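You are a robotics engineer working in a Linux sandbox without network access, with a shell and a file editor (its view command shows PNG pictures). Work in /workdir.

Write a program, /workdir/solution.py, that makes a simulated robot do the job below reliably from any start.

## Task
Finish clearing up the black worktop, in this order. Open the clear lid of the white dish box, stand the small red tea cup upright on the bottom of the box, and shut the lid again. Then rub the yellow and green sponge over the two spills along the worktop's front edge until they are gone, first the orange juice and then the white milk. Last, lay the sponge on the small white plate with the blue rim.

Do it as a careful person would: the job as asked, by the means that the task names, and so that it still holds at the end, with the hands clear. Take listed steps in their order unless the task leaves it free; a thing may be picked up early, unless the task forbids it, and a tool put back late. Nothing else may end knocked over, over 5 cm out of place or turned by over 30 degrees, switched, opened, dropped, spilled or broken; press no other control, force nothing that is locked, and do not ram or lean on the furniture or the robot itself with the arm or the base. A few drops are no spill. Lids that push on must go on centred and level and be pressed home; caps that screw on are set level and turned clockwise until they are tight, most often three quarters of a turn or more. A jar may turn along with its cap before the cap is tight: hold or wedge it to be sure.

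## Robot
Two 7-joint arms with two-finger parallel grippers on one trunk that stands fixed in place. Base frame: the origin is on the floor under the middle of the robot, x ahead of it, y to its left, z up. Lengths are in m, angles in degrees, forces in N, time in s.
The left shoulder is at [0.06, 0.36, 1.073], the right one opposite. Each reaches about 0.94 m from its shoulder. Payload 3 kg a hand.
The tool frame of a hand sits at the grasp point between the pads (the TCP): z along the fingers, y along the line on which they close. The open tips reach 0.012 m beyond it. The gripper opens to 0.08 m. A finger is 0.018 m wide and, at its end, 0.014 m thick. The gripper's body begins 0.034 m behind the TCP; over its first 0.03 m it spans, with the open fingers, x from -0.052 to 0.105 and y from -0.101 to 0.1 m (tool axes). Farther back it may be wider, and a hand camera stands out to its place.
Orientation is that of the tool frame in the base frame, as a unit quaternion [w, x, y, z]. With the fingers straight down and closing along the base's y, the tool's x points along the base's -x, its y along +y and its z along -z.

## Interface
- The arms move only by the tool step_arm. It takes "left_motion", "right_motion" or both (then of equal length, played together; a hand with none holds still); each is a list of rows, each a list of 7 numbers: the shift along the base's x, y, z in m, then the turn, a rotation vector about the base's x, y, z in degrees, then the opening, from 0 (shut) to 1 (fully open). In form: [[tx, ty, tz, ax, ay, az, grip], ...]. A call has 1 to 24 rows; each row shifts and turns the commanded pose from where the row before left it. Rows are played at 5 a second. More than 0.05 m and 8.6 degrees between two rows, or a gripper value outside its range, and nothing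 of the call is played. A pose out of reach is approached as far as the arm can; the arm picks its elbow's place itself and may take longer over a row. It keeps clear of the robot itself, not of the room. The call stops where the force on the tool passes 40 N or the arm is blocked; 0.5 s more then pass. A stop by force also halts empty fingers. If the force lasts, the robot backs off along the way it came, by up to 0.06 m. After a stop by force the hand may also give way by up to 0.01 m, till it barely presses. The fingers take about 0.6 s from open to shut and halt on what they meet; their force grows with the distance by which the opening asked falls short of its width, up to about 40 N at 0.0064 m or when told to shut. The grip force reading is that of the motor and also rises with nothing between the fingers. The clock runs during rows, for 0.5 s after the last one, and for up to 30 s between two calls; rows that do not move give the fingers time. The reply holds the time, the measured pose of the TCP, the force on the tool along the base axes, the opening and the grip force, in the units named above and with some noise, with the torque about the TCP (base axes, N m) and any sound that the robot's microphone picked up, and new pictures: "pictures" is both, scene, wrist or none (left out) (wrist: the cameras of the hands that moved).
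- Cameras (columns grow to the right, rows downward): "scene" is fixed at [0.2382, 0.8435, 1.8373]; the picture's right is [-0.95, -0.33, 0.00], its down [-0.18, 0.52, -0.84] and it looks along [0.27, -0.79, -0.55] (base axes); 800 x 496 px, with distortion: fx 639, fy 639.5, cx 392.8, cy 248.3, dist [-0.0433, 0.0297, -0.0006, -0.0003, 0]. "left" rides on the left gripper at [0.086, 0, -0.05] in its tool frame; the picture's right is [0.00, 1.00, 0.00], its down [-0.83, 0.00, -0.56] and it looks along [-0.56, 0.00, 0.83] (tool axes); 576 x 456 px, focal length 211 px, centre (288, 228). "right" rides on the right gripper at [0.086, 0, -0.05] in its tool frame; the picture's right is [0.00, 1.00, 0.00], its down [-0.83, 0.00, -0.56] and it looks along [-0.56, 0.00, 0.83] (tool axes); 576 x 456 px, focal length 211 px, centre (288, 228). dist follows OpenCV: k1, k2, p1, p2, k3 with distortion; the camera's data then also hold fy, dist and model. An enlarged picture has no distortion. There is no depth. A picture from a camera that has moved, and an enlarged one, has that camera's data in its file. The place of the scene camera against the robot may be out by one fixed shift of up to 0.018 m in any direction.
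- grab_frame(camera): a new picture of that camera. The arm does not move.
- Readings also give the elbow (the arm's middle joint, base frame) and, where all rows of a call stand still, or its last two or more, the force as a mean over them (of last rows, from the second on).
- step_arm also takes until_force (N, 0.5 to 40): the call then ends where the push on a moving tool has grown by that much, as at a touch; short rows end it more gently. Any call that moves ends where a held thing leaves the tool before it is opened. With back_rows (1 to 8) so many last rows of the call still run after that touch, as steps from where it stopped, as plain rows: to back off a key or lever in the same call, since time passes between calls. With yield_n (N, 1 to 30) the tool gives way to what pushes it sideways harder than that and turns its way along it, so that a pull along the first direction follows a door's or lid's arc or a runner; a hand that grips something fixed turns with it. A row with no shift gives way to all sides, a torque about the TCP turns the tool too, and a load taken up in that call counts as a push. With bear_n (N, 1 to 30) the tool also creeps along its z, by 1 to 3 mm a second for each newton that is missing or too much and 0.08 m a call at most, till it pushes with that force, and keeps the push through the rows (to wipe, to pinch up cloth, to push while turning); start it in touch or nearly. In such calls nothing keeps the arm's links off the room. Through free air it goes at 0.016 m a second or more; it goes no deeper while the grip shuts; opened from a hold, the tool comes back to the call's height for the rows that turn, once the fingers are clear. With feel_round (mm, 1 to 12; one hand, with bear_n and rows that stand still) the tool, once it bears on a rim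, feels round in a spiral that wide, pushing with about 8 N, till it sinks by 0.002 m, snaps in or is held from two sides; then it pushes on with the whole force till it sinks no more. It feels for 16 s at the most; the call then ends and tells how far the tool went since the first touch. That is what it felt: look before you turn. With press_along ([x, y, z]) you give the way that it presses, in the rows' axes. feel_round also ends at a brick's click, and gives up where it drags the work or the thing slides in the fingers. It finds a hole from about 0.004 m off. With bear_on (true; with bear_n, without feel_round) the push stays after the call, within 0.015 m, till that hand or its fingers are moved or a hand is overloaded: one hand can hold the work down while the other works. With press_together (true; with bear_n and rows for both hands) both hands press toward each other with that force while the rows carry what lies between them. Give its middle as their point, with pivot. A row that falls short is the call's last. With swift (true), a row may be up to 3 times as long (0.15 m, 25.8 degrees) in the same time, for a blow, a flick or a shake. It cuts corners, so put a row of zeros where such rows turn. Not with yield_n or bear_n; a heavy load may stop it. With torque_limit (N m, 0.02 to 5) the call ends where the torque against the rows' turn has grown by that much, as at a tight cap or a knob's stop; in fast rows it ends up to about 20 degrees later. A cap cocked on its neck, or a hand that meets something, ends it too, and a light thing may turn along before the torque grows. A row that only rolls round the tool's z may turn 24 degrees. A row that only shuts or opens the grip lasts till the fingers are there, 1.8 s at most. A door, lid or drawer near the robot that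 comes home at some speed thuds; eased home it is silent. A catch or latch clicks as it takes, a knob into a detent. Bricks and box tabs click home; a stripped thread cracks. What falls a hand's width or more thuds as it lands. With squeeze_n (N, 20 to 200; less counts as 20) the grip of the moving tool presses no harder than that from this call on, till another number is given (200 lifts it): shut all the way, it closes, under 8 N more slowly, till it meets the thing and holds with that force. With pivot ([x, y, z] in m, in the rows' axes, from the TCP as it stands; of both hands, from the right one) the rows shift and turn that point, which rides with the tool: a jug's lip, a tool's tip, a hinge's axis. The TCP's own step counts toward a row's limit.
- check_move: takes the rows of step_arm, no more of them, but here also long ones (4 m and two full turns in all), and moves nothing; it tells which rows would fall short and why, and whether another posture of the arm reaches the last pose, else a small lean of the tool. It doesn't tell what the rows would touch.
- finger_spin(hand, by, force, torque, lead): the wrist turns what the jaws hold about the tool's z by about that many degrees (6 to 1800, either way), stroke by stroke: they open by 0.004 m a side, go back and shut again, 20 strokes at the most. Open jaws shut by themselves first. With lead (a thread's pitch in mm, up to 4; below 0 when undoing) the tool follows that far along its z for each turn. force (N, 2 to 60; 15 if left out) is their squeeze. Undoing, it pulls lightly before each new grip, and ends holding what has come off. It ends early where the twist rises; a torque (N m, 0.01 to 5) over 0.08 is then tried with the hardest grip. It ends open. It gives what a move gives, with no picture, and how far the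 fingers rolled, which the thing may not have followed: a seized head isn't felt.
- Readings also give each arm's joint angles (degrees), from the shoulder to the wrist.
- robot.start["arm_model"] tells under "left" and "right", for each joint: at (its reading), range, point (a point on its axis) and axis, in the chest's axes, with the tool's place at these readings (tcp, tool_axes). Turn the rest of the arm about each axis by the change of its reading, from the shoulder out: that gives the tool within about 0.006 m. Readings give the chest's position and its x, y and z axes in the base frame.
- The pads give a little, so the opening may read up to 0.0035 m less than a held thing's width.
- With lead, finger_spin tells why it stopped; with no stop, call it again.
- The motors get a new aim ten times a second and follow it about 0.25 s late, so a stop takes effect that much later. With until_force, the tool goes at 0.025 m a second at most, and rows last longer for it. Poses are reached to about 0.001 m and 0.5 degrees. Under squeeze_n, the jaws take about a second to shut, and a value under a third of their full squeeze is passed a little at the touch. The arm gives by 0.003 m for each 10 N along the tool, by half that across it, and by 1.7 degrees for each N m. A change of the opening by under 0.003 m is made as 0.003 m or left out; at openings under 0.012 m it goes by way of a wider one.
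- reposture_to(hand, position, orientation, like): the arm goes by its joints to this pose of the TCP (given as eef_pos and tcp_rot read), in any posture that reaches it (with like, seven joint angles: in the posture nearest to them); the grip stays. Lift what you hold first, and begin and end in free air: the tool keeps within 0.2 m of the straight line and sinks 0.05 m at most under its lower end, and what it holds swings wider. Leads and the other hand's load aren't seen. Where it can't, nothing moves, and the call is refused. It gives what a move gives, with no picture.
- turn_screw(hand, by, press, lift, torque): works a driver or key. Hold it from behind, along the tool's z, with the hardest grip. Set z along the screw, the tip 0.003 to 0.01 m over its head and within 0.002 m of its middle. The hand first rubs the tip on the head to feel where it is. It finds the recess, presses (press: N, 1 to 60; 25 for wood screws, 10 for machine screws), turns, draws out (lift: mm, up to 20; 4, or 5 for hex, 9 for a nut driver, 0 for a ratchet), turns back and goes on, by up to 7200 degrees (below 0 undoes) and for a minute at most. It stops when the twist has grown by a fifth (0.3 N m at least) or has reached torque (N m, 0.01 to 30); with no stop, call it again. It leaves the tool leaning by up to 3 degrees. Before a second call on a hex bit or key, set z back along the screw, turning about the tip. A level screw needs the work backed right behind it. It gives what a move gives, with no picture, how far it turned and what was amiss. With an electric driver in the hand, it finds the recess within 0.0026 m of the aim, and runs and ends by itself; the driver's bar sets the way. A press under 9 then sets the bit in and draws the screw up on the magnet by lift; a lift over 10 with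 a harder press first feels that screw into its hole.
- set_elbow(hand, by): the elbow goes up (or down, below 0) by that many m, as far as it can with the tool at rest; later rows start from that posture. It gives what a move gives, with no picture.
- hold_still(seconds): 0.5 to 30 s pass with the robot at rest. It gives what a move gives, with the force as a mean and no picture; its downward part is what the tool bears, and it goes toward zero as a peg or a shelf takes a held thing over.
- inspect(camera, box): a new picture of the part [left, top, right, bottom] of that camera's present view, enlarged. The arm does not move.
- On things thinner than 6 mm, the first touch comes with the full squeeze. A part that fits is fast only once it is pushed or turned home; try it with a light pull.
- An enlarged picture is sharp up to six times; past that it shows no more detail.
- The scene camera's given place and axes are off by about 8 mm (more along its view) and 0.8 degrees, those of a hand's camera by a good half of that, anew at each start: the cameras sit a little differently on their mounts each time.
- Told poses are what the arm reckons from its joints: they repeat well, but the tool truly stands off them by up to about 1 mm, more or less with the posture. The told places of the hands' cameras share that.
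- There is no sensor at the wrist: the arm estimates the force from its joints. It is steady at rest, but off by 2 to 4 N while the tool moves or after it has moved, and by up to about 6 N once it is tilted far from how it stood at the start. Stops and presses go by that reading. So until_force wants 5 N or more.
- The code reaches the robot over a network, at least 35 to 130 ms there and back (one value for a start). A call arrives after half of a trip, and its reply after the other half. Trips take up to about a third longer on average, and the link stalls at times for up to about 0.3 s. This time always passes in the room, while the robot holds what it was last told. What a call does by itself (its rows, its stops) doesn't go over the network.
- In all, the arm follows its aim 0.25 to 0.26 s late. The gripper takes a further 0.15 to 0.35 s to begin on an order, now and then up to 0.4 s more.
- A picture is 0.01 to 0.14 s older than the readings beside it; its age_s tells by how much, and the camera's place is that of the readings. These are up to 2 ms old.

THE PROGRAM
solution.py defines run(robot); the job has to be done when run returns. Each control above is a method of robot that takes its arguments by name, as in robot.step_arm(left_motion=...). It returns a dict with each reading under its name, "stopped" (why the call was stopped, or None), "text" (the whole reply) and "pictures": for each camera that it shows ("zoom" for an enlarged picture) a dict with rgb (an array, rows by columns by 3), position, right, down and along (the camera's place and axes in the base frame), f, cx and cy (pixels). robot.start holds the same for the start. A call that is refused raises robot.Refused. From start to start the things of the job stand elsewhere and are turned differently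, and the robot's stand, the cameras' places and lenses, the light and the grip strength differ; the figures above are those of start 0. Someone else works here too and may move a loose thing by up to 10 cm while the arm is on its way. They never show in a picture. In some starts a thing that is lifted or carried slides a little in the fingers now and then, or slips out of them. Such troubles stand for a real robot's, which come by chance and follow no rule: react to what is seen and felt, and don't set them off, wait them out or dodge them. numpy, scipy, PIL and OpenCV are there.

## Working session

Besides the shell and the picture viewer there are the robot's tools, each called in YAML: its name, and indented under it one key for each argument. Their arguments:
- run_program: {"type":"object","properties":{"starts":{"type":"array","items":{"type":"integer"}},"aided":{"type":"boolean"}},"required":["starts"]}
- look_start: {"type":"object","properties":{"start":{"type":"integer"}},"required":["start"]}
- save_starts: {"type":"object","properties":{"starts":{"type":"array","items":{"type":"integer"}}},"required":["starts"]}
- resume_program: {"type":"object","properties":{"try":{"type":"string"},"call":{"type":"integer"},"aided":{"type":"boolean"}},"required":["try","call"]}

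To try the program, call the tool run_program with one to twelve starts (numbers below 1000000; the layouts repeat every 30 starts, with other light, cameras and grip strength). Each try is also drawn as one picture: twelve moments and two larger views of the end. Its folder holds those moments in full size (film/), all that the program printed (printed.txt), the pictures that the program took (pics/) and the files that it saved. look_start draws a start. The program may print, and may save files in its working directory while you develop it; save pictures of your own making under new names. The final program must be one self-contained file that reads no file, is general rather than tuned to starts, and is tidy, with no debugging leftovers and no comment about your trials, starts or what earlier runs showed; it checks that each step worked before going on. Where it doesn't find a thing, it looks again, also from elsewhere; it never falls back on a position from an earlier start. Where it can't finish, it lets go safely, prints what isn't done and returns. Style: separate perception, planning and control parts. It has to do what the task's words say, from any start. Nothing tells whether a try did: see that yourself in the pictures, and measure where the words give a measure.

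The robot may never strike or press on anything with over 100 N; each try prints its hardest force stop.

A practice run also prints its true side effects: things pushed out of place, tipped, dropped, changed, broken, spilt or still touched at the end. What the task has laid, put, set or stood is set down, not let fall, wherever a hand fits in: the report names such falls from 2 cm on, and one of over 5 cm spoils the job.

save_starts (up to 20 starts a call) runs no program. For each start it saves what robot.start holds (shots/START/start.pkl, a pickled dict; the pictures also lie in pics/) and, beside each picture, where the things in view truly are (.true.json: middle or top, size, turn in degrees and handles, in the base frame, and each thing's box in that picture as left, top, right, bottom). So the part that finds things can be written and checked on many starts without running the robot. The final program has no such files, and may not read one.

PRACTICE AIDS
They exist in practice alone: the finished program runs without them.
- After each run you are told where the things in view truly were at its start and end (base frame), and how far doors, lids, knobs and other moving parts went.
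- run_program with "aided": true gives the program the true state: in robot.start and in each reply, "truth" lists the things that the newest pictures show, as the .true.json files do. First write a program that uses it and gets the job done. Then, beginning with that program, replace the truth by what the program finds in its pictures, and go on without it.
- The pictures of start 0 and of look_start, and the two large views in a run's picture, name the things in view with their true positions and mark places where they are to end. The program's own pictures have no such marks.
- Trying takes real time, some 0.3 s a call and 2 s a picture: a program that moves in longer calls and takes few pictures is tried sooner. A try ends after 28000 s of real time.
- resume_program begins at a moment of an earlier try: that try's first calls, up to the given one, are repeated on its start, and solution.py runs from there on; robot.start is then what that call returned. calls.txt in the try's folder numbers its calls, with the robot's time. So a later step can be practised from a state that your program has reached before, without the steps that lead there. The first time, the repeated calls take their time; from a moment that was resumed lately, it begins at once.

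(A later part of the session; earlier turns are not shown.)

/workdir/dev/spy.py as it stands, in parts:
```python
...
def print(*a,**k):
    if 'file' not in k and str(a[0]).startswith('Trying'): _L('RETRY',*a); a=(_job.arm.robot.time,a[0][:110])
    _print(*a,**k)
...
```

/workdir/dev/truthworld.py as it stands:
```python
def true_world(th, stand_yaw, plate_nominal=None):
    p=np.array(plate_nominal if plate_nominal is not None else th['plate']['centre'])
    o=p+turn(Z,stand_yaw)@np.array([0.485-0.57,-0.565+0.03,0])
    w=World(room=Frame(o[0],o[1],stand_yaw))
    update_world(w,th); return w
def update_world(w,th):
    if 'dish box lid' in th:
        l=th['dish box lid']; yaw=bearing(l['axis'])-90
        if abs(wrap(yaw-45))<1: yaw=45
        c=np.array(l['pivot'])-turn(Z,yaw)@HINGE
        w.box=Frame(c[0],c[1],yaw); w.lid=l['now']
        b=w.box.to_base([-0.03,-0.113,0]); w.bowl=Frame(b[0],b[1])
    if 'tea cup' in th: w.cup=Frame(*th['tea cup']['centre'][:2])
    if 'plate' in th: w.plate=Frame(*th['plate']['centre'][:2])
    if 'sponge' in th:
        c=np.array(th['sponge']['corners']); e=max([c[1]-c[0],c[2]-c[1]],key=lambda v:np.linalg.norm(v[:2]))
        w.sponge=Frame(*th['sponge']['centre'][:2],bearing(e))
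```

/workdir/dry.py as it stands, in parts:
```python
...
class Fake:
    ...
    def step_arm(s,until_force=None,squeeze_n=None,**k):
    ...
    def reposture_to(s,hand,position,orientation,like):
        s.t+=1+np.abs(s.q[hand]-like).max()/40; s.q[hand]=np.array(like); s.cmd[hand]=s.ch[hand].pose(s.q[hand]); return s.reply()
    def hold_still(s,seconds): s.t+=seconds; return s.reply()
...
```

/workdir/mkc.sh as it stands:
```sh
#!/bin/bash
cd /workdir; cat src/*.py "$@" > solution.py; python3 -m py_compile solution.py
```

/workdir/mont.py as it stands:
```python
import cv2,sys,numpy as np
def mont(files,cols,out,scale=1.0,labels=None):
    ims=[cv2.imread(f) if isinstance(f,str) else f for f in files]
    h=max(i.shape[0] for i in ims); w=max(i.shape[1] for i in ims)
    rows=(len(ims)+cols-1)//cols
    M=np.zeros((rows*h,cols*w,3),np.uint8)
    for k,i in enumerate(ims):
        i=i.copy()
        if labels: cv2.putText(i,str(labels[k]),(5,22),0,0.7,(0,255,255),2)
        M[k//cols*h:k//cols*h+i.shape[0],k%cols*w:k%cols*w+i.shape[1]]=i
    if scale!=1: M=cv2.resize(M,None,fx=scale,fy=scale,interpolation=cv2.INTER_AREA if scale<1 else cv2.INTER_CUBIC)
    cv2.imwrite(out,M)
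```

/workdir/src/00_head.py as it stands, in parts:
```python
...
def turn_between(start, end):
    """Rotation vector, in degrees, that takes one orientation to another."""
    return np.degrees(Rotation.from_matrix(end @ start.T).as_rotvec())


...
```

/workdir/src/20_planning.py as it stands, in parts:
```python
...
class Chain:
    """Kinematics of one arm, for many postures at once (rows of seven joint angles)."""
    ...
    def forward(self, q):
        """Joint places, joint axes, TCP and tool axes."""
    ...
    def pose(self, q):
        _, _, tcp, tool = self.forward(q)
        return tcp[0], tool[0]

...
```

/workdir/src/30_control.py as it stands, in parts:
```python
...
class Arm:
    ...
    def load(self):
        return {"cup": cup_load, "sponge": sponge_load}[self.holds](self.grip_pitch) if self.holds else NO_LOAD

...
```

```bash
cd /workdir; ls; ls runs | tail -8; cat t39.py; cat t42.py; sed -n 1,200p dry.py
```

```text
__pycache__
dev
dry.py
ed.py
ends.py
fake.py
geo.py
good_035.py
last.sh
mk.sh
mka.sh
mkc.sh
mont.py
off.py
pics
runs
shots
sl.py
solution.py
src
src_027
src_028
src_035
src_036
start0
summ.py
t1.py
t10.py
t11.py
t12.py
t13.py
t14.py
t15.py
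t16.py
t17.py
t18.py
t19.py
t2.py
t20.py
t21.py
t22.py
t23.py
t24.py
t25.py
t26.py
t27.py
t28.py
t29.py
t3.py
t30.py
t31.py
t32.py
t33.py
t34.py
t35.py
t36.py
t37.py
t38.py
t39.py
t4.py
t40.py
t41.py
t42.py
t5.py
t6.py
t7.py
t8.py
t9.py
v
036_start231
036_start232
036_start234
036_start235
036_start236
036_start237
037_start39
037_start55
import sys
src=open('/workdir/dry.py').read(); exec(src[:src.index("if __name__")])
_sq=Fake.step_arm
def step(s,**k):
    r=_sq(s,**k)
    if k.get('squeeze_n') and getattr(s,'rim',0):
        for h in HANDS:
            if h+'_motion' in k: s.held[h]=s.w[h]=0.016
        return s.reply()
    return r
Fake.step_arm=step
_sb=Job.slide_box
def sb(j,end,options):
    w=j.world; c=w.room.to_local(w.box.origin)
    if V: sys.stderr.write(f"  {j.arm.robot.t:.0f} {c[:2]} {wrap(w.box.yaw-w.room.yaw):.0f} -> {w.room.to_local(end.origin)[:2]} {wrap(end.yaw-w.room.yaw):.0f} "+' | '.join(f"{a.name} {bearing(w.room.to_local(o.poses[1][0])-c)%360:.0f} {o.note[0][:2]} c{o.cost:.1f} cl{o.clearance:.3f}" for a,o in options.items())+'\n')
    j.arm.robot.rim=1; j.strokes=getattr(j,'strokes',0)+1
    try: _sb(j,end,options)
    finally: j.arm.robot.rim=0
Job.slide_box=sb
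V=1
if __name__=='__main__':
  for n in map(int,sys.argv[1:]): print(n,dry(n,tworld(n)),flush=True)
exec(open('/workdir/off.py').read())
import sys
V=spyviews(sys.argv[1]); ims=[]
for i,v in enumerate(V):
    if not v.tag.startswith('survey') or not v.world: continue
    l=v.e['truth']['dish box lid']; yaw=bearing(l['axis'])-90; c=np.array(l['pivot'])-turn(Z,yaw)@HINGE; T=Frame(c[0],c[1],yaw)
    b=refine_box([v],v.world.box); b2=b and refine_box([v],b); f=find_box([v],v.world.room)
    e=lambda b: b and (np.round((b.origin-T.origin)[:2]*1000,1),round(wrap(b.yaw-T.yaw),1))
    print(i,v.tag,'true',c[:2],round(yaw%360,1),'lid',l['now'],'belief',e(v.world.box),'fit',e(b),'again',e(b2),'find',e(f),'tab',round(float(tab_score([v],T,0.0)),2),round(float(tab_score([v],T.moved((0,0),180),0.0)),2))
    if b: ims.append(overlay(v,b.to_base(box_edges(b.to_local(v.place))[:,0]),(120,130,460,400),2))
mont(ims[:9],3,'v/a.png')
"""dry run of the whole job: kinematic robot, perception returns the belief"""
exec(open('/workdir/off.py').read())
import sys,io,types
class Fake:
    class Refused(Exception): pass
    def __init__(s,n):
        s.start=start(n); s.ch=chains(s.start); s.q={h:np.array(s.start[h+'_joint angles'],float) for h in HANDS}; s.w={h:0.08 for h in HANDS}; s.t=0
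        s.cmd={h:s.ch[h].pose(s.q[h]) for h in HANDS}; s.held={h:0 for h in HANDS}; s.start.update(s.reply())
    def reply(s):
        r={'stopped':None,'time':s.t}
        for h in HANDS:
            p,R=s.ch[h].pose(s.q[h])
            r.update({h+'_eef_pos':p,h+'_tcp_rot':np.roll(Rotation.from_matrix(R).as_quat(),1),h+'_joint angles':s.q[h].copy(),h+'_force':np.zeros(3),h+'_gripper_width':s.w[h],h+'_gripper_force':8})
        return r
    def step_arm(s,until_force=None,squeeze_n=None,**k):
        stop=until_force in (5,6)
        for h in HANDS:
            rows=k.get(h+'_motion',[])
            if until_force==5: rows=rows[:int(round(len(rows)*0.625))]
            for r in rows:
                p,R=s.cmd[h]; s.cmd[h]=p+r[:3],Rotation.from_rotvec(np.radians(r[3:6])).as_matrix()@R; s.t+=0.2
                if squeeze_n: s.held[h]=0.052 if squeeze_n==20 and r[6]==0 else 0.04 if squeeze_n==20 else 0.008
                if r[6]*0.08>s.held[h]: s.held[h]=0
                s.w[h]=max(r[6]*0.08,s.held[h])
                s.q[h]=s.ch[h].approach(s.q[h][None],s.cmd[h][0],s.cmd[h][1][None],3)[0][0]
        s.t+=0.5; r=s.reply()
        if stop: r['stopped']='force'
        return r
    def reposture_to(s,hand,position,orientation,like):
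        s.t+=1+np.abs(s.q[hand]-like).max()/40; s.q[hand]=np.array(like); s.cmd[hand]=s.ch[hand].pose(s.q[hand]); return s.reply()
    def hold_still(s,seconds): s.t+=seconds; return s.reply()
Camera=lambda *a: None
Arm.view=lambda arm: types.SimpleNamespace(place=arm.pose[0]+arm.pose[1]@CAMERA_PLACE)
T=J=None
def first_sight(robot,arms): return replace(T,bowl=None,spills={})
refine_room=lambda v,room,*a: room
refine_box=lambda v,box,*a: box
find_lid=lambda v,box: J.world.lid
scan_tab=lambda v,box,a: (box,a,1.0)
fit_tab=lambda v,box,a,*k: (box,a,1.0)
find_bowl=lambda v,box: Frame(*box.to_base([-0.03,-0.113,0])[:2])
find_plate=lambda v,room: T.plate
find_cup=lambda v,w,stance=None: Sighting(w.cup,'upright',0.0003)
find_sponge=lambda v,w: w.sponge and Sighting(w.sponge,'flat',0.0003)
find_spill=lambda v,w,name: T.spills[name]
find_rest=lambda v,w,name: T.spills[name] if name not in J.rubbed else np.zeros((0,3))
_begin=Mover.begin
def begin(m,arm,options,spaces,what,least=0.0):
    o=_begin(m,arm,options,spaces,what,least); J.log.append((what,arm.name,round(o.cost,1),round(o.clearance,3),o.note))
    if what.startswith('wipe up the '): J.rubbed.add(what[12:])
    return o
Mover.begin=begin
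def spills(w):
    el=lambda cx,cy,a,b: w.room.to_base([(x,y,TOP) for x in np.arange(0,0.2,0.003) for y in np.arange(0,0.5,0.003) if ((x-cx)/a)**2+((y-cy)/b)**2<1])
    return {'orange juice':el(0.074,0.158,0.047,0.053),'white milk':el(0.07,0.381,0.046,0.062)}
def dry(n,w,verbose=False):
    global T,J
    T=w; w.spills=spills(w); robot=Fake(n); buf=io.StringIO(); t=time.process_time(); init=Job.__init__
    def ji(s,r):
        global J
        J=s; s.log=[]; s.rubbed=set(); init(s,r)
    Job.__init__=ji
    with contextlib.redirect_stdout(buf): run(robot)
    Job.__init__=init
    out=buf.getvalue().strip().split('\n')
    hard=[(a,b[0],c)+((round(e[1],2),) if a.startswith('wipe') else ()) for a,b,c,d,e in J.log if c>6.5 or verbose or a.startswith('wipe') and e[1]>0.02]
    return ('ok' if out[-1].startswith('The work') else 'FAIL')+f' sim {robot.t:.0f} cpu {time.process_time()-t:.0f} {[o[16:90] for o in out[:-1]][:4]} {out[-1] if not out[-1].startswith("The work") else ""} {hard}'.replace('np.float64','')
def clear(w):
    """no two things overlap"""
    blocks,drums=solids(w); oth=(np.full((1,3),9.),np.zeros(1))
    ring=lambda f,r,z: f.to_base(circle(r,TOP+z)[:,0])
    ok=Space(replace(w,cup=None,bowl=None),oth).distance(ring(w.cup,0.03,0.044)).min()>0.002 and not w.in_box(w.cup.origin) and w.room.to_local(w.cup.origin)[0]>0.02
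    ok&=sponge_room(Space(replace(w,sponge=None,bowl=None),oth,touch=('worktop',)),[w.sponge])[0]>0 and not w.in_box(w.sponge.origin)
    ok&=Space(replace(w,plate=None,bowl=None),oth).distance(ring(w.plate,0.075,0.021)).min()>0.001 and w.room.to_local(w.plate.origin)[0]>0.05
    rim=w.box.to_base(corners_of(*np.outer(RIM_HALF,(-1,1)),[RIM_Z])); l=w.room.to_local(rim)
    foot=w.room.to_local(w.box.to_base(corners_of(*np.outer(BOX_FOOT,(-1,1)),[TOP])))
    ok&=l[:,0].max()<WALL_X and foot[:,0].min()>0.125 and not ((l[:,0]>0.31)&(l[:,1]<-0.015)).any() and foot[:,1].max()<0.615
    return ok
def random_world(seed,moved=True):
    rng=np.random.default_rng(seed); U=rng.uniform
    while True:
        n=int(rng.choice([k for k in range(30) if k not in (9,25,27)])); w=tworld(n); F=lambda x,y,a=0: Frame(*w.room.to_base([x,y,0])[:2],w.room.yaw+a)
        w.cup=F(U(0.03,0.1),U(0.255,0.295) if U()<0.8 else U(0.03,0.06)); w.sponge=F(U(0.2,0.4),U(0.51,0.57),U(-90,90)); what=''
        if moved:
            what=rng.choice(['cup','sponge','plate','box'])
            for _ in range(50):
                v=replace(w); a=U(0,360); f=getattr(w,what); setattr(v,what,f.moved(turn(Z,a)[:2,0]*U(0.03,0.1),U(-10,10)))
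                if clear(v): w=v; break
        if clear(w): return n,w,what
if __name__=='__main__':
    for seed in range(int(sys.argv[1]),int(sys.argv[2])):
        n,w,what=random_world(seed,seed%3>0); L=lambda f: (*w.room.to_local(f.origin)[:2].round(3).tolist(),round(wrap(f.yaw-w.room.yaw)))
        print(seed,n,what,what and L(getattr(w,what)),dry(n,w),flush=True)
```

```bash
cd /workdir; ls runs/037_*; cat runs/037_*39*/printed.txt; cat off.py; cat dev/spy.py
```

```text
runs/037_start39:
calls.txt
film
film.png
log.txt
pics
printed.txt
solution.py
views.pkl

runs/037_start55:
calls.txt
film
film.png
log.txt
pics
printed.txt
solution.py
views.pkl
155.5 REFUSED reposture_to it found no way there; nothing moved
157.5 REFUSED reposture_to it found no way there; nothing moved
158.9 REFUSED reposture_to it found no way there; nothing moved
160.7 REFUSED reposture_to it found no way there; nothing moved
160.7 Trying again, as the right arm found no free way.
242.0 REFUSED reposture_to it found no way there; nothing moved
243.4 REFUSED reposture_to it found no way there; nothing moved
244.8 REFUSED reposture_to it found no way there; nothing moved
246.1 REFUSED reposture_to it found no way there; nothing moved
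246.1 Trying again, as the right arm found no free way.
385.8 REFUSED reposture_to it found no way there; nothing moved
385.8 REFUSED reposture_to it found no way there; nothing moved
385.8 REFUSED reposture_to it found no way there; nothing moved
385.8 REFUSED reposture_to it found no way there; nothing moved
385.8 Trying again, as the left arm found no free way.
419.6 REFUSED reposture_to it found no way there; nothing moved
420.9 REFUSED reposture_to it found no way there; nothing moved
420.9 REFUSED reposture_to it found no way there; nothing moved
420.9 REFUSED reposture_to it found no way there; nothing moved
420.9 Trying again, as the left arm found no free way.
453.2 REFUSED reposture_to it found no way there; nothing moved
455.8 REFUSED reposture_to it found no way there; nothing moved
457.3 REFUSED reposture_to it found no way there; nothing moved
458.5 REFUSED reposture_to it found no way there; nothing moved
458.5 Trying again, as the left arm found no free way.
493.9 REFUSED reposture_to it found no way there; nothing moved
495.3 REFUSED reposture_to it found no way there; nothing moved
495.3 REFUSED reposture_to it found no way there; nothing moved
495.3 REFUSED reposture_to it found no way there; nothing moved
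Not done, as the left arm found no free way: open the lid; stand the cup in the box; shut the lid; leave the box in its place; find the spills; wipe up the orange juice; wipe up the white milk; lay the sponge on the plate.
cpu 32
"""offline helpers: load the solution's parts and a start"""
import glob,pickle,json,time
for _f in sorted(glob.glob('/workdir/src/*.py')): exec(compile(open(_f).read(),_f,'exec'))
exec(open('/workdir/dev/truthworld.py').read())
from mont import mont
np.set_printoptions(precision=3,suppress=True,linewidth=200)
def truth(s):
    th={}
    for c in ['scene','right','left']:
        for t in json.load(open(f'/workdir/shots/{s}/pics/000_{c}.true.json'))['things']: th.setdefault(t['name'],t)
    return th
def start(s): return pickle.load(open(f'/workdir/shots/{s}/start.pkl','rb'))
def tworld(s): return true_world(truth(s),45 if s%30 in (3,8,19,21) else 0,[0.52,0.02,0.831] if s%30==27 else None)
def chains(st): return {h:Chain(st['arm_model'][h],np.array(st['chest position'])) for h in HANDS}
def loadpic(f):
    p=json.load(open(f[:-3]+'json')); p={k:(np.array(v) if isinstance(v,list) else v) for k,v in p.items()}
    p['rgb']=cv2.imread(f)[:,:,::-1].copy(); return p
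def parked(ch,h):
    c,r=ch[h].body(np.array([-10,-35,0,95,0,120,-10.])); return c[0],r
def runviews(run):
    """views of a collecting run, with tag, truth and true world"""
    d=pickle.load(open(f'/workdir/runs/{run}/views.pkl','rb')); st=d['start']
    cams={h:Camera(st['pictures'][h],0.08) for h in HANDS}; out=[]
    for e in d['log']:
        v=cams[e['hand']].view(e['pic'],e['width']); v.tag=e['tag']; v.e=e; v.world=World(room=Frame(*e['room'])); update_world(v.world,e['truth']); out.append(v)
    return out
def startviews(n):
    st=start(n); return [Camera(st['pictures'][h],0.08).view(st['pictures'][h],0.08) for h in HANDS]
def bgr(v): return v.rgb.clip(0,255).astype(np.uint8)[:,:,::-1].copy()
def overlay(v,pts,box=None,k=3,col=(0,0,255)):
    im=bgr(v); x0,y0,x1,y1=box or (0,0,576,456)
    im=cv2.resize((255*(im[y0:y1,x0:x1]/255.)**0.7).astype(np.uint8),None,fx=k,fy=k,interpolation=cv2.INTER_CUBIC)
    for p in v.project(np.asarray(pts).reshape(-1,3)):
        if np.abs(p).max()<2000: cv2.circle(im,(int(round((p[0]-x0+.5)*k-.5)),int(round((p[1]-y0+.5)*k-.5))),1,col,-1)
    return im
def allviews(f='v/V.pkl'):
    out=[]
    for d in pickle.load(open('/workdir/'+f,'rb')):
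        v=View.__new__(View); v.__dict__=d; out.append(v)
    return out
def spyviews(run):
    d=pickle.load(open(glob.glob(f'/workdir/runs/{run.rstrip("/")}{"" if run.endswith("/") else "*"}/views.pkl')[0],'rb')); st=d['start']
    cams={h:Camera(st['pictures'][h],0.08) for h in HANDS}; out=[]
    for e in d['log']:
        v=cams[e['hand']].view(e['pic'],e['width'],sponge_shape(e['pitch']) if e['holds']=='sponge' else ()); v.tag=e['tag']; v.e=e
        v.world=e['world'] and World(**{k:Frame(*x) if isinstance(x,tuple) else x for k,x in e['world'].items()}); out.append(v)
    return out
def stripim(v,w):
    bare,wet=wet_strip(v,w); px=v.project(w.room.to_base(STRIP)); rgb=np.stack([sample(v.rgb[...,c],px) for c in (2,1,0)],-1)
    im=(255*(rgb/255).clip(0,1)**0.7).astype(np.uint8); im[~bare]//=3
    for n,c in zip(SPILLS,((0,0,255),(255,255,0))): cv2.drawContours(im,cv2.findContours(wet[n].astype(np.uint8),cv2.RETR_LIST,cv2.CHAIN_APPROX_NONE)[0],-1,c,1)
    return im
import pickle, time as _time, traceback, sys as _sys
np.set_printoptions(precision=4,suppress=True,linewidth=200,legacy='1.25')
_log=open('log.txt','w')
def _L(*a): print(*a,file=_log,flush=True)
class Spy:
    def __init__(s,robot):
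        s._r=robot; s.start=robot.start; s.Refused=robot.Refused; s.th={t['name']:t for t in robot.start.get('truth',[])}; s.time=0; s.n=0
    def __getattr__(s,n):
        def call(**k):
            try: r=getattr(s._r,n)(**k); s.n+=1
            except s.Refused as e:
                print(s.time,'REFUSED',n,str(e)[:80]); _L('REFUSED',n,k.get('like'),e); raise
            if 'time' in r: s.time=r['time']
            if r.get('stopped') and 'as much as was asked' not in r['stopped']: print(s.time,'STOP',n,r['stopped'][:110])
            h='left' if 'left_motion' in k or k.get('hand')=='left' else 'right'
            if 'time' in r and n!='grab_frame': _L(s.n,s.time,n,h,{a:b for a,b in k.items() if a in('until_force','squeeze_n')},r.get(h+'_eef_pos'),'F',r.get(h+'_force'),'w',r.get(h+'_gripper_width'),r.get(h+'_gripper_force'),'q',r.get(h+'_joint angles'),r.get('stopped') or '',{a:b for a,b in r.items() if 'sound' in a and b})
            if 'left_motion' in k and 'right_motion' in k: _L('      and right',r.get('right_eef_pos'),'F',r.get('right_force'),'w',r.get('right_gripper_width'))
            if 'truth' in r and r.get('pictures'): s.th.update({t['name']:t for t in r['truth']})
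            if r.get('pictures'): s.pic=r['pictures']
            return r
        return call
_views=[]
def _wrap_view():
    old=Arm.view
    def view(arm):
        v=old(arm); f=_sys._getframe(1); tag=f.f_code.co_name+'<'+f.f_back.f_code.co_name
        _L('   view',len(_views),tag)
        _views.append(dict(tag=tag,hand=arm.name,pic=arm.robot.pic[arm.name],width=arm.width,holds=arm.holds,pitch=arm.grip_pitch,truth=dict(arm.robot.th),world=_job and {k:(x and (x.x,x.y,x.yaw) if isinstance(x,Frame) else x) for k,x in vars(_job.world).items()}))
        return v
    Arm.view=view
_wrap_view(); _job=None
def _trace(name):
    old=globals()[name]
    def f(*a,**k):
        r=old(*a,**k); _L('      ',name,len(r) if isinstance(r,np.ndarray) else r); return r
    globals()[name]=f
for _n in ('find_cup','find_sponge','find_plate','find_lid','fit_tab','refine_box','find_bowl','find_rest','find_spill','find_room'): _trace(_n)
_print=print
def print(*a,**k):
    if 'file' not in k and str(a[0]).startswith('Trying'): _L('RETRY',*a); a=(_job.arm.robot.time,a[0][:110])
    _print(*a,**k)
_run=run
_init=Job.__init__
def _ji(s,robot):
    global _job
    _init(s,robot); _job=s
Job.__init__=_ji
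_steps=Job.steps
def _js(s):
    def w(what,f):
        def g(): _L('STEP',what); f()
        return g
    st=_steps(s)
    if 'PATCH' in globals(): st=PATCH(s,st)
    return [(what,w(what,f)) for what,f in st]
Job.steps=_js
def run(robot):
    robot=Spy(robot)
    try: _run(robot); print('cpu',round(_time.process_time()))
    finally: pickle.dump(dict(start={k:v for k,v in robot.start.items()},log=_views),open('views.pkl','wb'))
```

View /workdir/runs/037_start39/film.png

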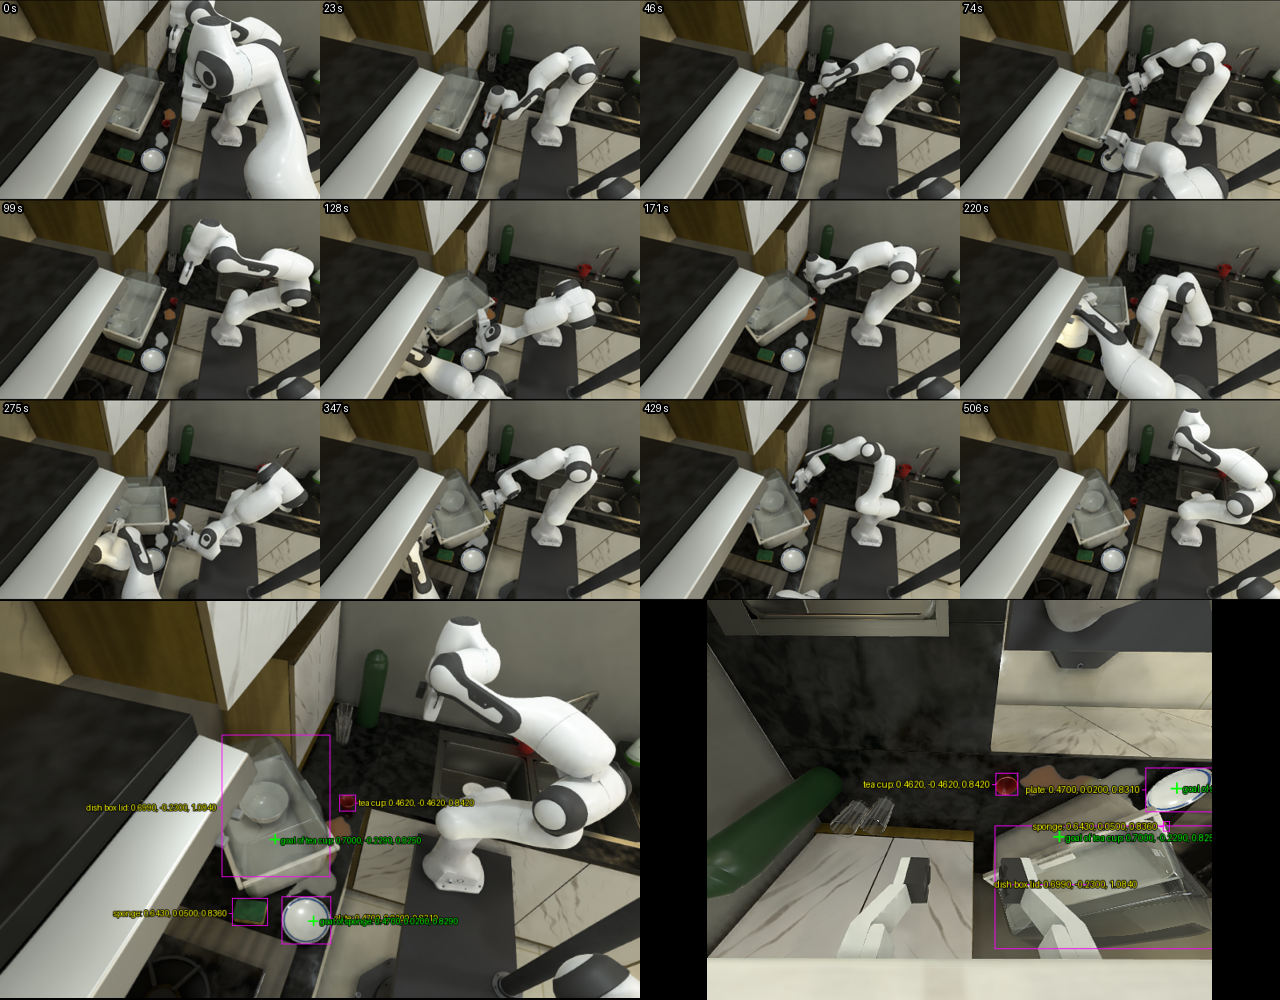

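```bash
cd /workdir; grep -n -B3 "REFUSED" runs/037_start39/log.txt | cut -c1-260 | head -80
```

```text
117-89 152.2 step_arm right {} [0.3961, -0.233, 1.3306] F [0.2, -2.0, -0.1] w 0.0396 0.1 q [-9.5, -42.7, 18.9, 119.4, 11.3, 88.6, 7.5]  {}
118-90 153.9 reposture_to right {} [0.4574, -0.1758, 1.2103] F [-0.1, -3.2, 0.3] w 0.0396 0.0 q [-13.9, -37.6, 44.4, 132.4, -19.7, 66.2, 32.6]  {}
119-91 155.5 reposture_to right {} [0.4361, -0.0692, 1.0544] F [0.4, -3.6, 0.0] w 0.0396 0.0 q [-20.2, -33.5, 71.3, 145.3, -49.6, 44.0, 57.0]  {}
120:REFUSED reposture_to [-31.75264226356916, -34.228787669243275, 75.5425269556066, 163.4128554576684, -88.75019130721365, 48.007309404698084, 67.38997905574318] it found no way there; nothing moved
121-92 157.5 reposture_to right {} [0.4752, -0.1789, 1.1238] F [1.0, -3.1, -0.7] w 0.0396 0.0 q [-20.7, -37.9, 61.8, 148.9, -67.0, 53.1, 68.2]  {}
122:REFUSED reposture_to [-31.75264226356916, -34.228787669243275, 75.5425269556066, 163.4128554576684, -88.75019130721365, 48.007309404698084, 67.38997905574318] it found no way there; nothing moved
123-93 158.9 reposture_to right {} [0.4455, -0.2152, 1.0124] F [-0.2, -4.7, 0.9] w 0.0396 0.0 q [-22.0, -26.9, 69.5, 159.6, -84.7, 58.5, 62.3]  {}
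124:REFUSED reposture_to [-31.75264226356916, -34.228787669243275, 75.5425269556066, 163.4128554576684, -88.75019130721365, 48.007309404698084, 67.38997905574318] it found no way there; nothing moved
125-94 160.7 reposture_to right {} [0.448, -0.1573, 1.0457] F [1.1, -3.4, -0.2] w 0.0396 0.1 q [-16.2, -21.8, 68.3, 152.1, -79.1, 66.3, 59.6]  {}
126:REFUSED reposture_to [-31.75264226356916, -34.228787669243275, 75.5425269556066, 163.4128554576684, -88.75019130721365, 48.007309404698084, 67.38997905574318] it found no way there; nothing moved
--
175-137 238.7 step_arm right {} [0.398, -0.2319, 1.3337] F [-0.9, -1.3, -0.9] w 0.0396 0.0 q [20.6, -39.7, 2.0, 120.3, -4.3, 85.7, 22.4]  {}
176-138 240.4 reposture_to right {} [0.4171, -0.1934, 1.3247] F [0.8, -4.5, 0.0] w 0.0396 0.1 q [7.0, -47.5, 27.6, 136.6, -41.4, 63.2, 47.8]  {}
177-139 242.0 reposture_to right {} [0.4155, -0.1036, 1.2183] F [1.5, -4.2, 0.9] w 0.0396 0.1 q [-5.7, -54.2, 53.0, 152.5, -78.7, 42.2, 72.8]  {}
178:REFUSED reposture_to [-19.75052774311279, -62.51147295320547, 78.83159117751042, 168.65729538914772, -115.34700064356437, 18.95035653748006, 97.99602310024662] it found no way there; nothing moved
179-140 243.4 reposture_to right {} [0.3928, -0.0953, 1.1173] F [-0.8, -4.6, 0.1] w 0.0396 0.0 q [-9.7, -60.2, 70.5, 161.6, -98.5, 39.5, 80.7]  {}
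180:REFUSED reposture_to [-19.75052774311279, -62.51147295320547, 78.83159117751042, 168.65729538914772, -115.34700064356437, 18.950356537480065, 97.9960231002466] it found no way there; nothing moved
181-141 244.8 reposture_to right {} [0.3955, -0.0712, 1.0119] F [-0.4, -3.5, 1.0] w 0.0396 0.0 q [-20.8, -62.8, 85.8, 158.0, -107.9, 26.6, 87.8]  {}
182:REFUSED reposture_to [-19.75052774311279, -62.51147295320547, 78.83159117751042, 168.65729538914772, -115.34700064356437, 18.950356537480065, 97.9960231002466] it found no way there; nothing moved
183-142 246.1 reposture_to right {} [0.3536, -0.0527, 1.0532] F [-0.6, -4.2, -1.2] w 0.0396 0.1 q [-8.5, -69.1, 81.1, 162.4, -121.7, 27.4, 85.6]  {}
184:REFUSED reposture_to [-19.75052774311279, -62.51147295320547, 78.83159117751042, 168.65729538914772, -115.34700064356437, 18.950356537480065, 97.9960231002466] it found no way there; nothing moved
--
268-218 382.0 reposture_to left {} [0.5569, 0.3125, 1.0894] F [0.9, 0.2, -0.8] w 0.0396 0.1 q [6.1, 6.3, 14.3, 111.0, -37.0, 94.3, 1.8]  {}
269-219 384.2 reposture_to left {} [0.4453, 0.1209, 1.0907] F [0.4, 1.1, -3.1] w 0.0396 0.1 q [30.2, 5.8, 19.8, 114.0, -39.1, 104.5, -2.5]  {}
270-220 385.8 reposture_to left {} [0.2747, 0.0109, 1.1002] F [0.0, 2.6, -5.0] w 0.0396 0.0 q [65.0, 4.9, 14.5, 117.6, -40.7, 113.9, -7.1]  {}
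271:REFUSED reposture_to [70.99127445453075, 30.337539825869378, 7.097708576221233, 91.17765519653202, -54.54819943706763, 112.7254811831491, 14.548848397887207] it found no way there; nothing moved
272:REFUSED reposture_to [79.49530319097225, 48.3921421071396, -2.273198304381296, 76.30213829843355, -71.55311839136552, 106.70822023454109, 35.55142619035398] it found no way there; nothing moved
273:REFUSED reposture_to [74.28195788968175, 30.630352419695342, 6.0241072411066625, 96.79142515546944, -36.72987807506375, 108.2257811598991, -2.0972947010391376] it found no way there; nothing moved
274:REFUSED reposture_to [66.97615654531529, 41.28120457964538, 17.632617722246998, 82.78154498356645, -76.55584663308534, 117.37389276119826, 23.87522155654066] it found no way there; nothing moved
--
296-238 414.7 reposture_to left {} [0.437, 0.4995, 1.2038] F [-0.7, -0.1, 0.3] w 0.0396 0.0 q [0.6, -16.2, -9.9, 115.1, -19.4, 102.0, -31.7]  {}
297-239 417.6 reposture_to left {} [0.5533, 0.2562, 1.1443] F [-0.1, 1.4, -2.6] w 0.0396 0.0 q [48.3, 17.2, -21.8, 95.5, -39.1, 114.1, -17.9]  {}
298-240 419.6 reposture_to left {} [0.4714, -0.1323, 1.3247] F [0.7, 3.0, -2.9] w 0.0396 0.0 q [88.4, 33.0, -40.4, 52.2, -32.0, 105.5, 6.2]  {}
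299:REFUSED reposture_to [102.08567874486977, 64.80856143870544, -44.79542093275272, 66.850096013343, -35.91292816939634, 95.72748136043086, 25.974619929771073] it found no way there; nothing moved
300-241 420.9 reposture_to left {} [0.4514, -0.2403, 1.1699] F [0.0, 3.9, -3.0] w 0.0396 0.1 q [94.1, 48.3, -45.4, 55.0, -23.9, 92.8, 18.0]  {}
301:REFUSED reposture_to [102.08567874486977, 64.80856143870544, -44.79542093275272, 66.850096013343, -35.91292816939634, 95.72748136043086, 25.974619929771073] it found no way there; nothing moved
302:REFUSED reposture_to [94.66964165680167, 51.6292848872491, -40.82388569371306, 64.4418854667485, -23.237676718953075, 82.93110451694034, 25.439540664681182] it found no way there; nothing moved
303:REFUSED reposture_to [106.02795669376005, 71.76246040648225, -44.665381440162975, 64.69608213297379, -23.63620062348683, 105.91213567566164, 18.91997328491292] it found no way there; nothing moved
--
325-259 449.0 step_arm left {} [0.2669, 0.5662, 1.2564] F [0.3, 0.9, 0.6] w 0.0396 0.0 q [-45.2, -50.1, 0.1, 135.1, 0.2, 89.8, -45.1]  {}
326-260 450.8 reposture_to left {} [0.3949, 0.3092, 1.4866] F [1.0, 3.0, -2.6] w 0.0396 0.1 q [-45.1, -54.6, 31.3, 105.3, -0.8, 83.7, -17.2]  {}
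327-261 453.2 reposture_to left {} [0.3567, -0.1272, 1.4756] F [0.2, 3.5, -2.4] w 0.0396 0.0 q [-39.0, -31.3, 88.5, 73.8, -40.1, 86.0, 27.9]  {}
328:REFUSED reposture_to [-67.49004488818645, -72.5485827397884, 111.91697131103798, 71.87028675563688, -6.643034193267972, 85.48171964394619, 13.462752470021037] it found no way there; nothing moved
329-262 455.8 reposture_to left {} [0.5002, -0.1971, 1.3418] F [-0.1, 3.6, -4.0] w 0.0396 0.0 q [-72.0, -52.8, 101.1, 64.5, -30.1, 75.2, 33.9]  {}
330:REFUSED reposture_to [-67.49004488818645, -72.5485827397884, 111.91697131103798, 71.87028675563688, -6.643034193267972, 85.48171964394619, 13.462752470021037] it found no way there; nothing moved
331-263 457.3 reposture_to left {} [0.458, -0.2141, 1.2824] F [1.0, 4.2, -2.8] w 0.0396 0.2 q [-67.5, -51.2, 105.6, 68.4, -27.8, 79.5, 11.7]  {}
332:REFUSED reposture_to [-67.49004488818645, -72.5485827397884, 111.91697131103798, 71.87028675563688, -6.643034193267972, 85.48171964394619, 13.462752470021037] it found no way there; nothing moved
333-264 458.5 reposture_to left {} [0.461, -0.246, 1.3218] F [0.5, 2.8, -3.0] w 0.0396 0.0 q [-73.2, -49.4, 106.7, 57.8, -16.9, 76.9, 11.8]  {}
334:REFUSED reposture_to [-67.49004488818645, -72.5485827397884, 111.91697131103798, 71.87028675563688, -6.643034193267972, 85.48171964394619, 13.462752470021037] it found no way there; nothing moved
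--
357-283 489.1 reposture_to left {} [0.5098, 0.1365, 1.1058] F [-0.2, 1.7, -2.1] w 0.0396 0.0 q [6.7, 8.5, 38.5, 109.7, -45.5, 100.0, -6.1]  {}
358-284 491.7 reposture_to left {} [0.2502, 0.0351, 1.204] F [0.0, 3.4, -3.6] w 0.0396 0.1 q [17.5, -31.4, 60.7, 130.5, -41.6, 97.0, -27.6]  {}
359-285 493.9 reposture_to left {} [0.3438, -0.1294, 1.2132] F [0.2, 3.8, -3.5] w 0.0396 0.1 q [37.4, 15.8, 49.4, 97.1, -70.8, 112.6, 4.7]  {}
360:REFUSED reposture_to [54.30654370271775, 64.05929158182974, 42.08240326016159, 63.27791457191441, -100.81477777060697, 129.31547643586137, 37.24028183611184] it found no way there; nothing moved
361-286 495.3 reposture_to left {} [0.3587, -0.1391, 1.0854] F [-0.4, 4.7, -3.4] w 0.0396 0.0 q [23.4, 28.5, 63.7, 104.8, -75.4, 106.4, 20.0]  {}
362:REFUSED reposture_to [54.30654370271775, 64.05929158182974, 42.08240326016159, 63.277914571914415, -100.81477777060697, 129.31547643586137, 37.24028183611185] it found no way there; nothing moved
363:REFUSED reposture_to [47.37145381268603, 63.4766588904591, 47.33688635823597, 82.87012060565063, -91.25783033275236, 108.44290072147854, 23.042531409828197] it found no way there; nothing moved
364:REFUSED reposture_to [38.998315495498765, 45.14835709297425, 54.04807081673485, 101.29328379801086, -71.53274808743657, 101.22641615434264, 13.090930076076202] it found no way there; nothing moved
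```

```bash
cd /workdir; OMP_NUM_THREADS=1 python3 t42.py 037_start39/ 2>&1 | cut -c1-250
```

```text
0 survey<open_lid true [ 0.728 -0.285] 177.1 lid -0.0 belief (array([-1.5, -0.7]), 0.2) fit (array([-1.8,  0.1]), -0.1) again (array([-1.8,  0.1]), -0.1) find (array([-187.6,    8.3]), -179.2) tab 0.99 0.3
2 survey<see_spills true [ 0.728 -0.285] 177.1 lid -0.0 belief (array([-1.7, -0. ]), -0.1) fit (array([-1.9, -0.6]), -0.3) again (array([-1.9, -0.6]), -0.3) find (array([-145.6,  143.9]), -179.7) tab 1.0 0.27
6 survey<move_box true [ 0.697 -0.231] 177.1 lid -0.0 belief (array([-3.1, -3.3]), np.float64(-0.3)) fit (array([-2.1, -1.1]), -0.3) again (array([-2., -1.]), -0.2) find (array([-2.2, -0.8]), 0.2) tab 1.0 0.35
7 survey<move_box true [ 0.694 -0.24 ] 148.1 lid -0.0 belief (array([-2.8,  5.6]), np.float64(-0.5)) fit (array([-5. , -3.2]), -0.7) again (array([-5. , -3.2]), -0.7) find (array([-5. , -3.1]), -0.5) tab 0.95 0.25
8 survey<open_lid true [ 0.694 -0.24 ] 148.1 lid -0.0 belief (array([-4.8, -3.1]), -0.7) fit (array([-5.1, -3.3]), -0.7) again (array([-5.1, -3.2]), -0.7) find (array([-5., -3.]), -0.5) tab 0.91 0.16
10 survey<move_box true [ 0.699 -0.237] 110.4 lid -0.0 belief (array([-7.3,  2.5]), np.float64(0.2)) fit (array([-4.6, -1.5]), -0.0) again (array([-4.6, -1.5]), -0.0) find (array([-4.7, -1.6]), -0.1) tab 0.44 0.26
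11 survey<open_lid true [ 0.699 -0.237] 110.4 lid -0.0 belief (array([-4.4, -1.5]), -0.1) fit (array([-4.8, -2. ]), -0.1) again (array([-4.8, -2. ]), -0.1) find (array([-4.9, -2. ]), -0.1) tab 0.51 0.39
13 survey<move_box true [ 0.7   -0.238] 83.1 lid -0.0 belief (array([-8.3,  4.2]), np.float64(-0.3)) fit (array([-0.4, -2.3]), -0.6) again (array([-0.5, -2.7]), -0.7) find None tab 0.02 -0.43
14 survey<move_box true [ 0.699 -0.229] 43.0 lid 1.1 belief (array([-6.8, -4.3]), np.float64(-0.4)) fit (array([-2.9, -1. ]), -0.3) again (array([-2.9, -1. ]), -0.3) find (array([-2.9, -1. ]), -0.0) tab 0.82 -0.56
15 survey<open_lid true [ 0.699 -0.229] 43.0 lid 1.1 belief (array([-4.6,  0.8]), -0.2) fit (array([-4. , -0.3]), -0.2) again (array([-3.8, -0.5]), -0.2) find (array([-3.8, -0.5]), -0.0) tab 0.87 -0.53
17 survey<open_lid true [ 0.699 -0.229] 43.0 lid 1.1 belief (array([-3.9, -0.5]), -0.2) fit (array([-2.9, -1.8]), -0.3) again (array([-2.8, -2. ]), -0.3) find (array([-3. , -1.5]), 0.0) tab 0.85 -0.51
19 survey<open_lid true [ 0.699 -0.229] 43.0 lid 1.1 belief (array([-2.9, -1.7]), -0.2) fit (array([-3.4, -1.2]), -0.3) again (array([-5.1,  0.9]), -0.3) find (array([-3.6, -0.9]), -0.0) tab 0.86 -0.54
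```

View /workdir/v/a.png

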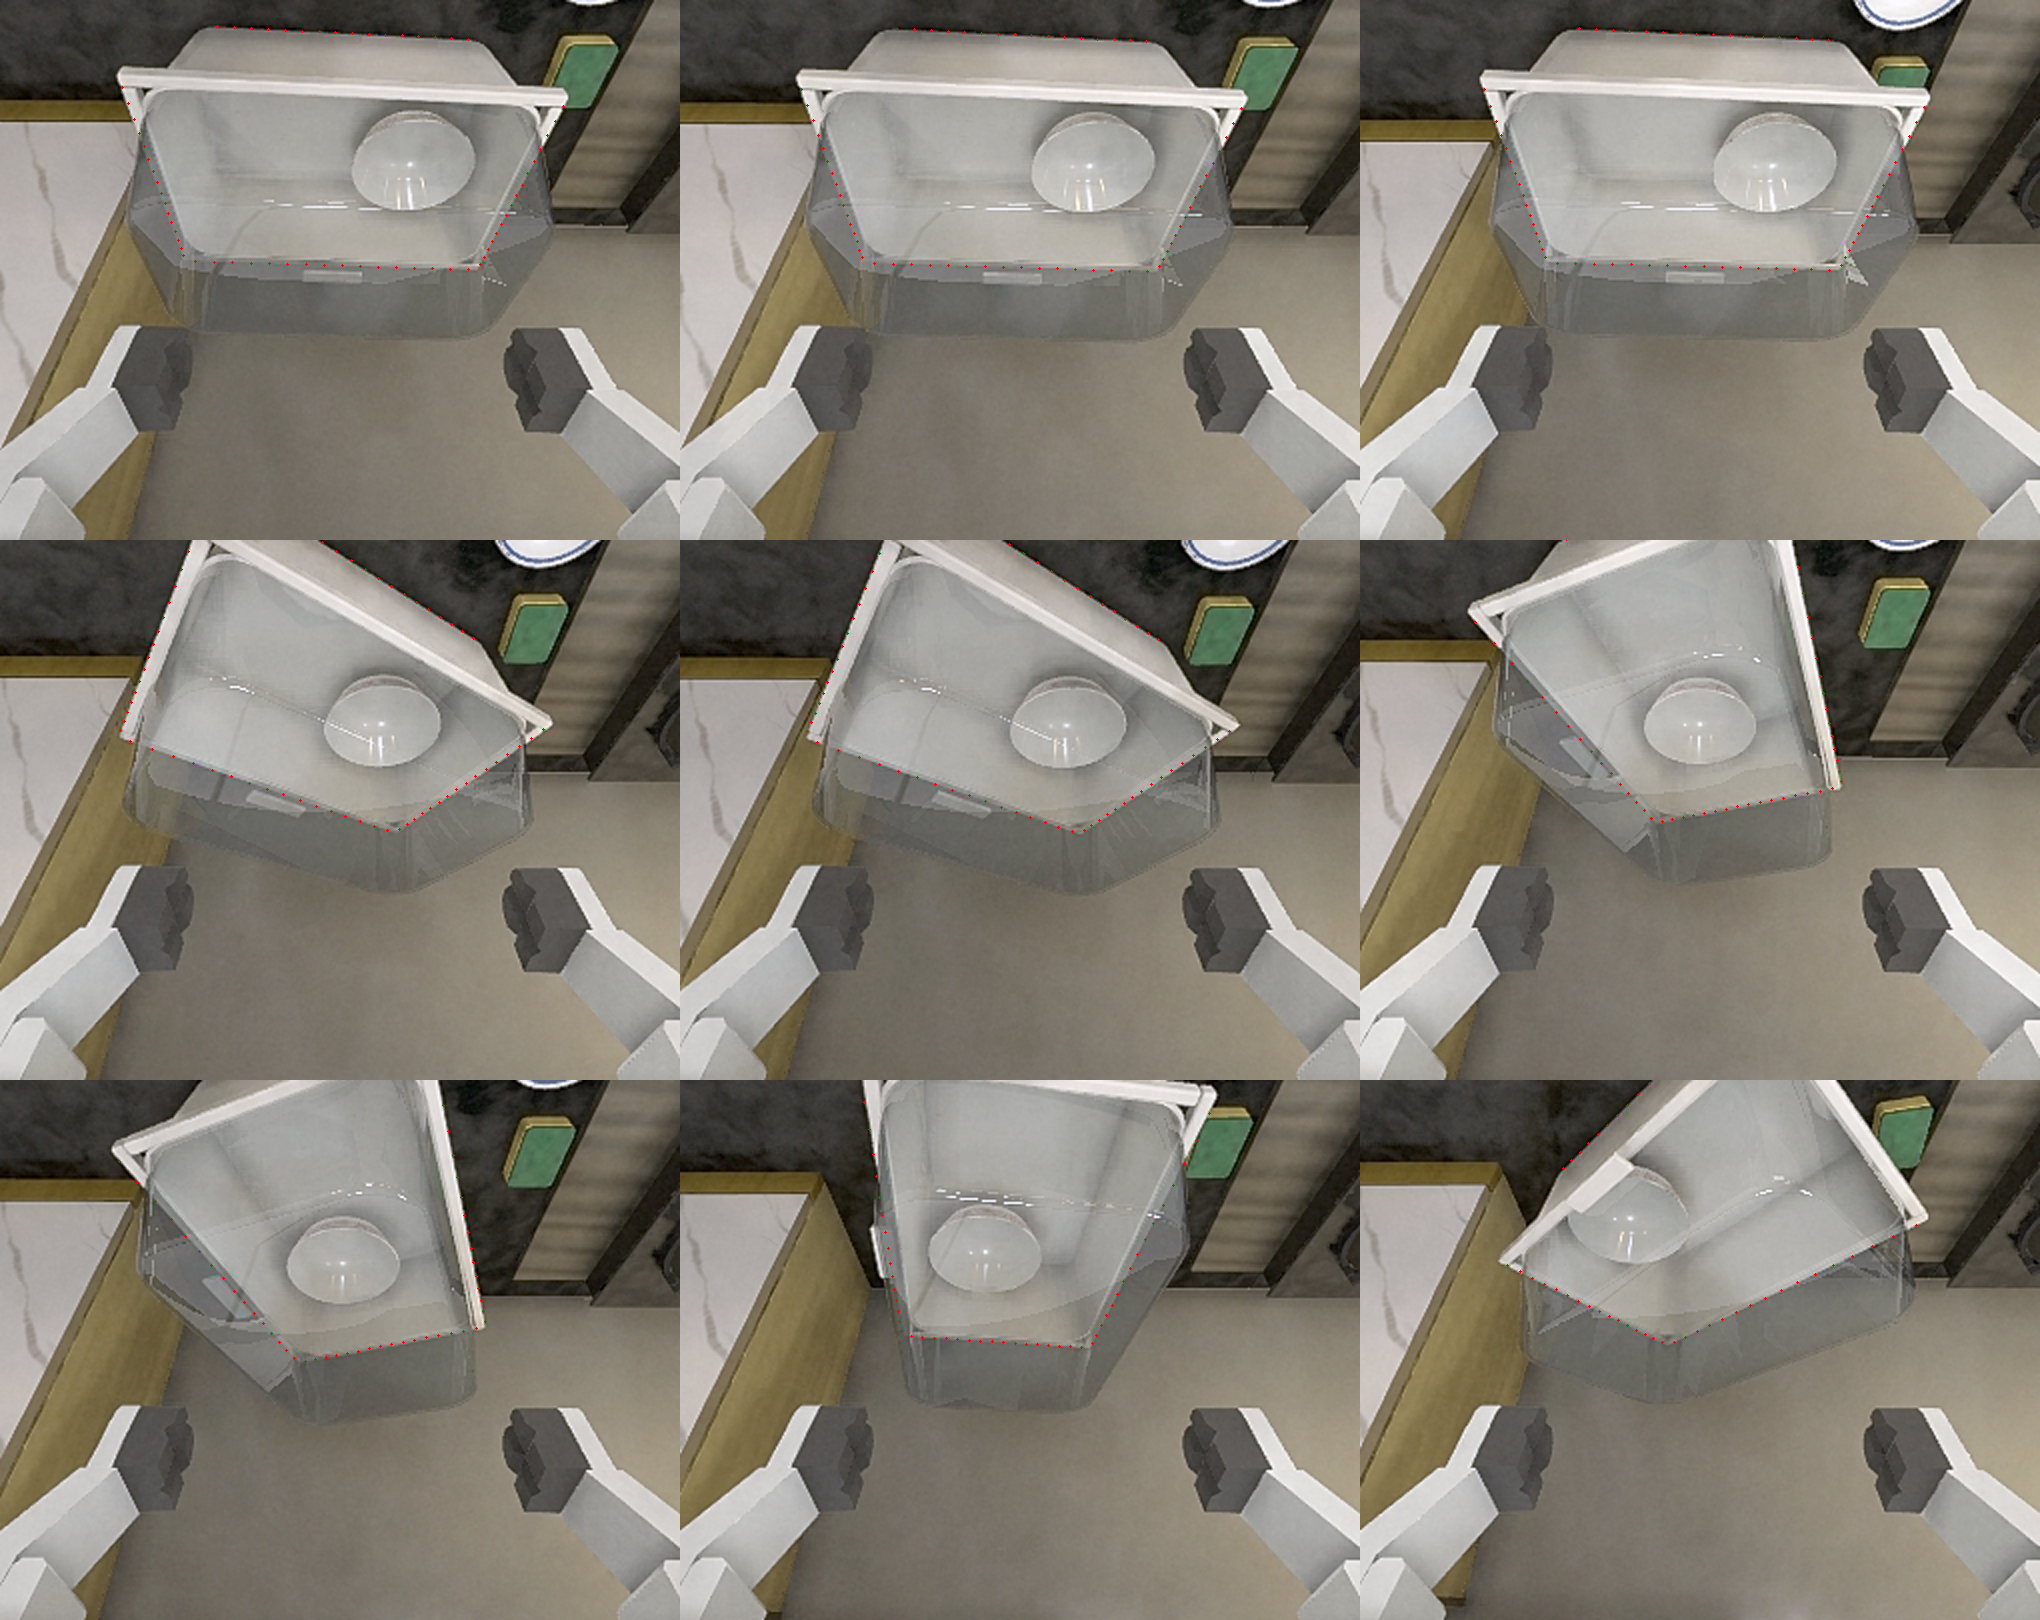

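```bash
cd /workdir; cat > dev/why.py <<'EOF'
np.set_printoptions(precision=3,suppress=True,linewidth=200)
def run(robot):
    import pickle
    st=pickle.load(open('/workdir/runs/037_start39/views.pkl','rb'))['start'] if 'arm_model' not in robot.start else robot.start
    ch=Chain(st['arm_model']['right'],np.array(st['chest position']))
    r=robot.start; p0=np.array(r['right_eef_pos']); R0=Rotation.from_quat(np.roll(r['right_tcp_rot'],-1)).as_matrix(); q0=np.array(r['right_joint angles'])
    for g in ([-31.75,-34.23,75.54,163.41,-88.75,48.0,67.39],[-19.75,-62.5,78.83,168.66,-115.35,18.95,98.0]):
        g=np.array(g); p,R=ch.pose(g); print('goal',p,R[:,2],'joints',ch.forward(g)[0][0][[3,4]])
        print(robot.check_move(right_motion=[[*((p-p0)/8),*(turn_between(R0,R)/8),0.5]]*8)['text'][:900])
    g=np.array([-31.75,-34.23,75.54,163.41,-88.75,48.0,67.39])
    for t in (0.5,0.7,0.8,0.9,1.0):
        q=q0+(g-q0)*t; p,R=ch.pose(q)
        try: robot.reposture_to(hand='right',position=p.tolist(),like=q.tolist(),orientation=np.roll(Rotation.from_matrix(R).as_quat(),1).tolist()); print(t,'ok',p)
        except robot.Refused as e: print(t,p,e)
    r=robot.hold_still(seconds=0.5); p0=np.array(r['right_eef_pos']); R0=Rotation.from_quat(np.roll(r['right_tcp_rot'],-1)).as_matrix()
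    r=robot.step_arm(right_motion=[[*((p-p0)/8),*(turn_between(R0,R)/8),0.5]]*8,until_force=10,pictures='scene'); print(r['text'][:900])
EOF
./mkc.sh dev/why.py; sed -n 90,96p runs/037_start39/calls.txt | cut -c1-200
```

```text
90 153.9 s reposture_to
91 155.5 s reposture_to
92 157.5 s reposture_to
93 158.9 s reposture_to
94 160.7 s reposture_to
95 162.2 s step_arm
96 164.1 s reposture_to
```

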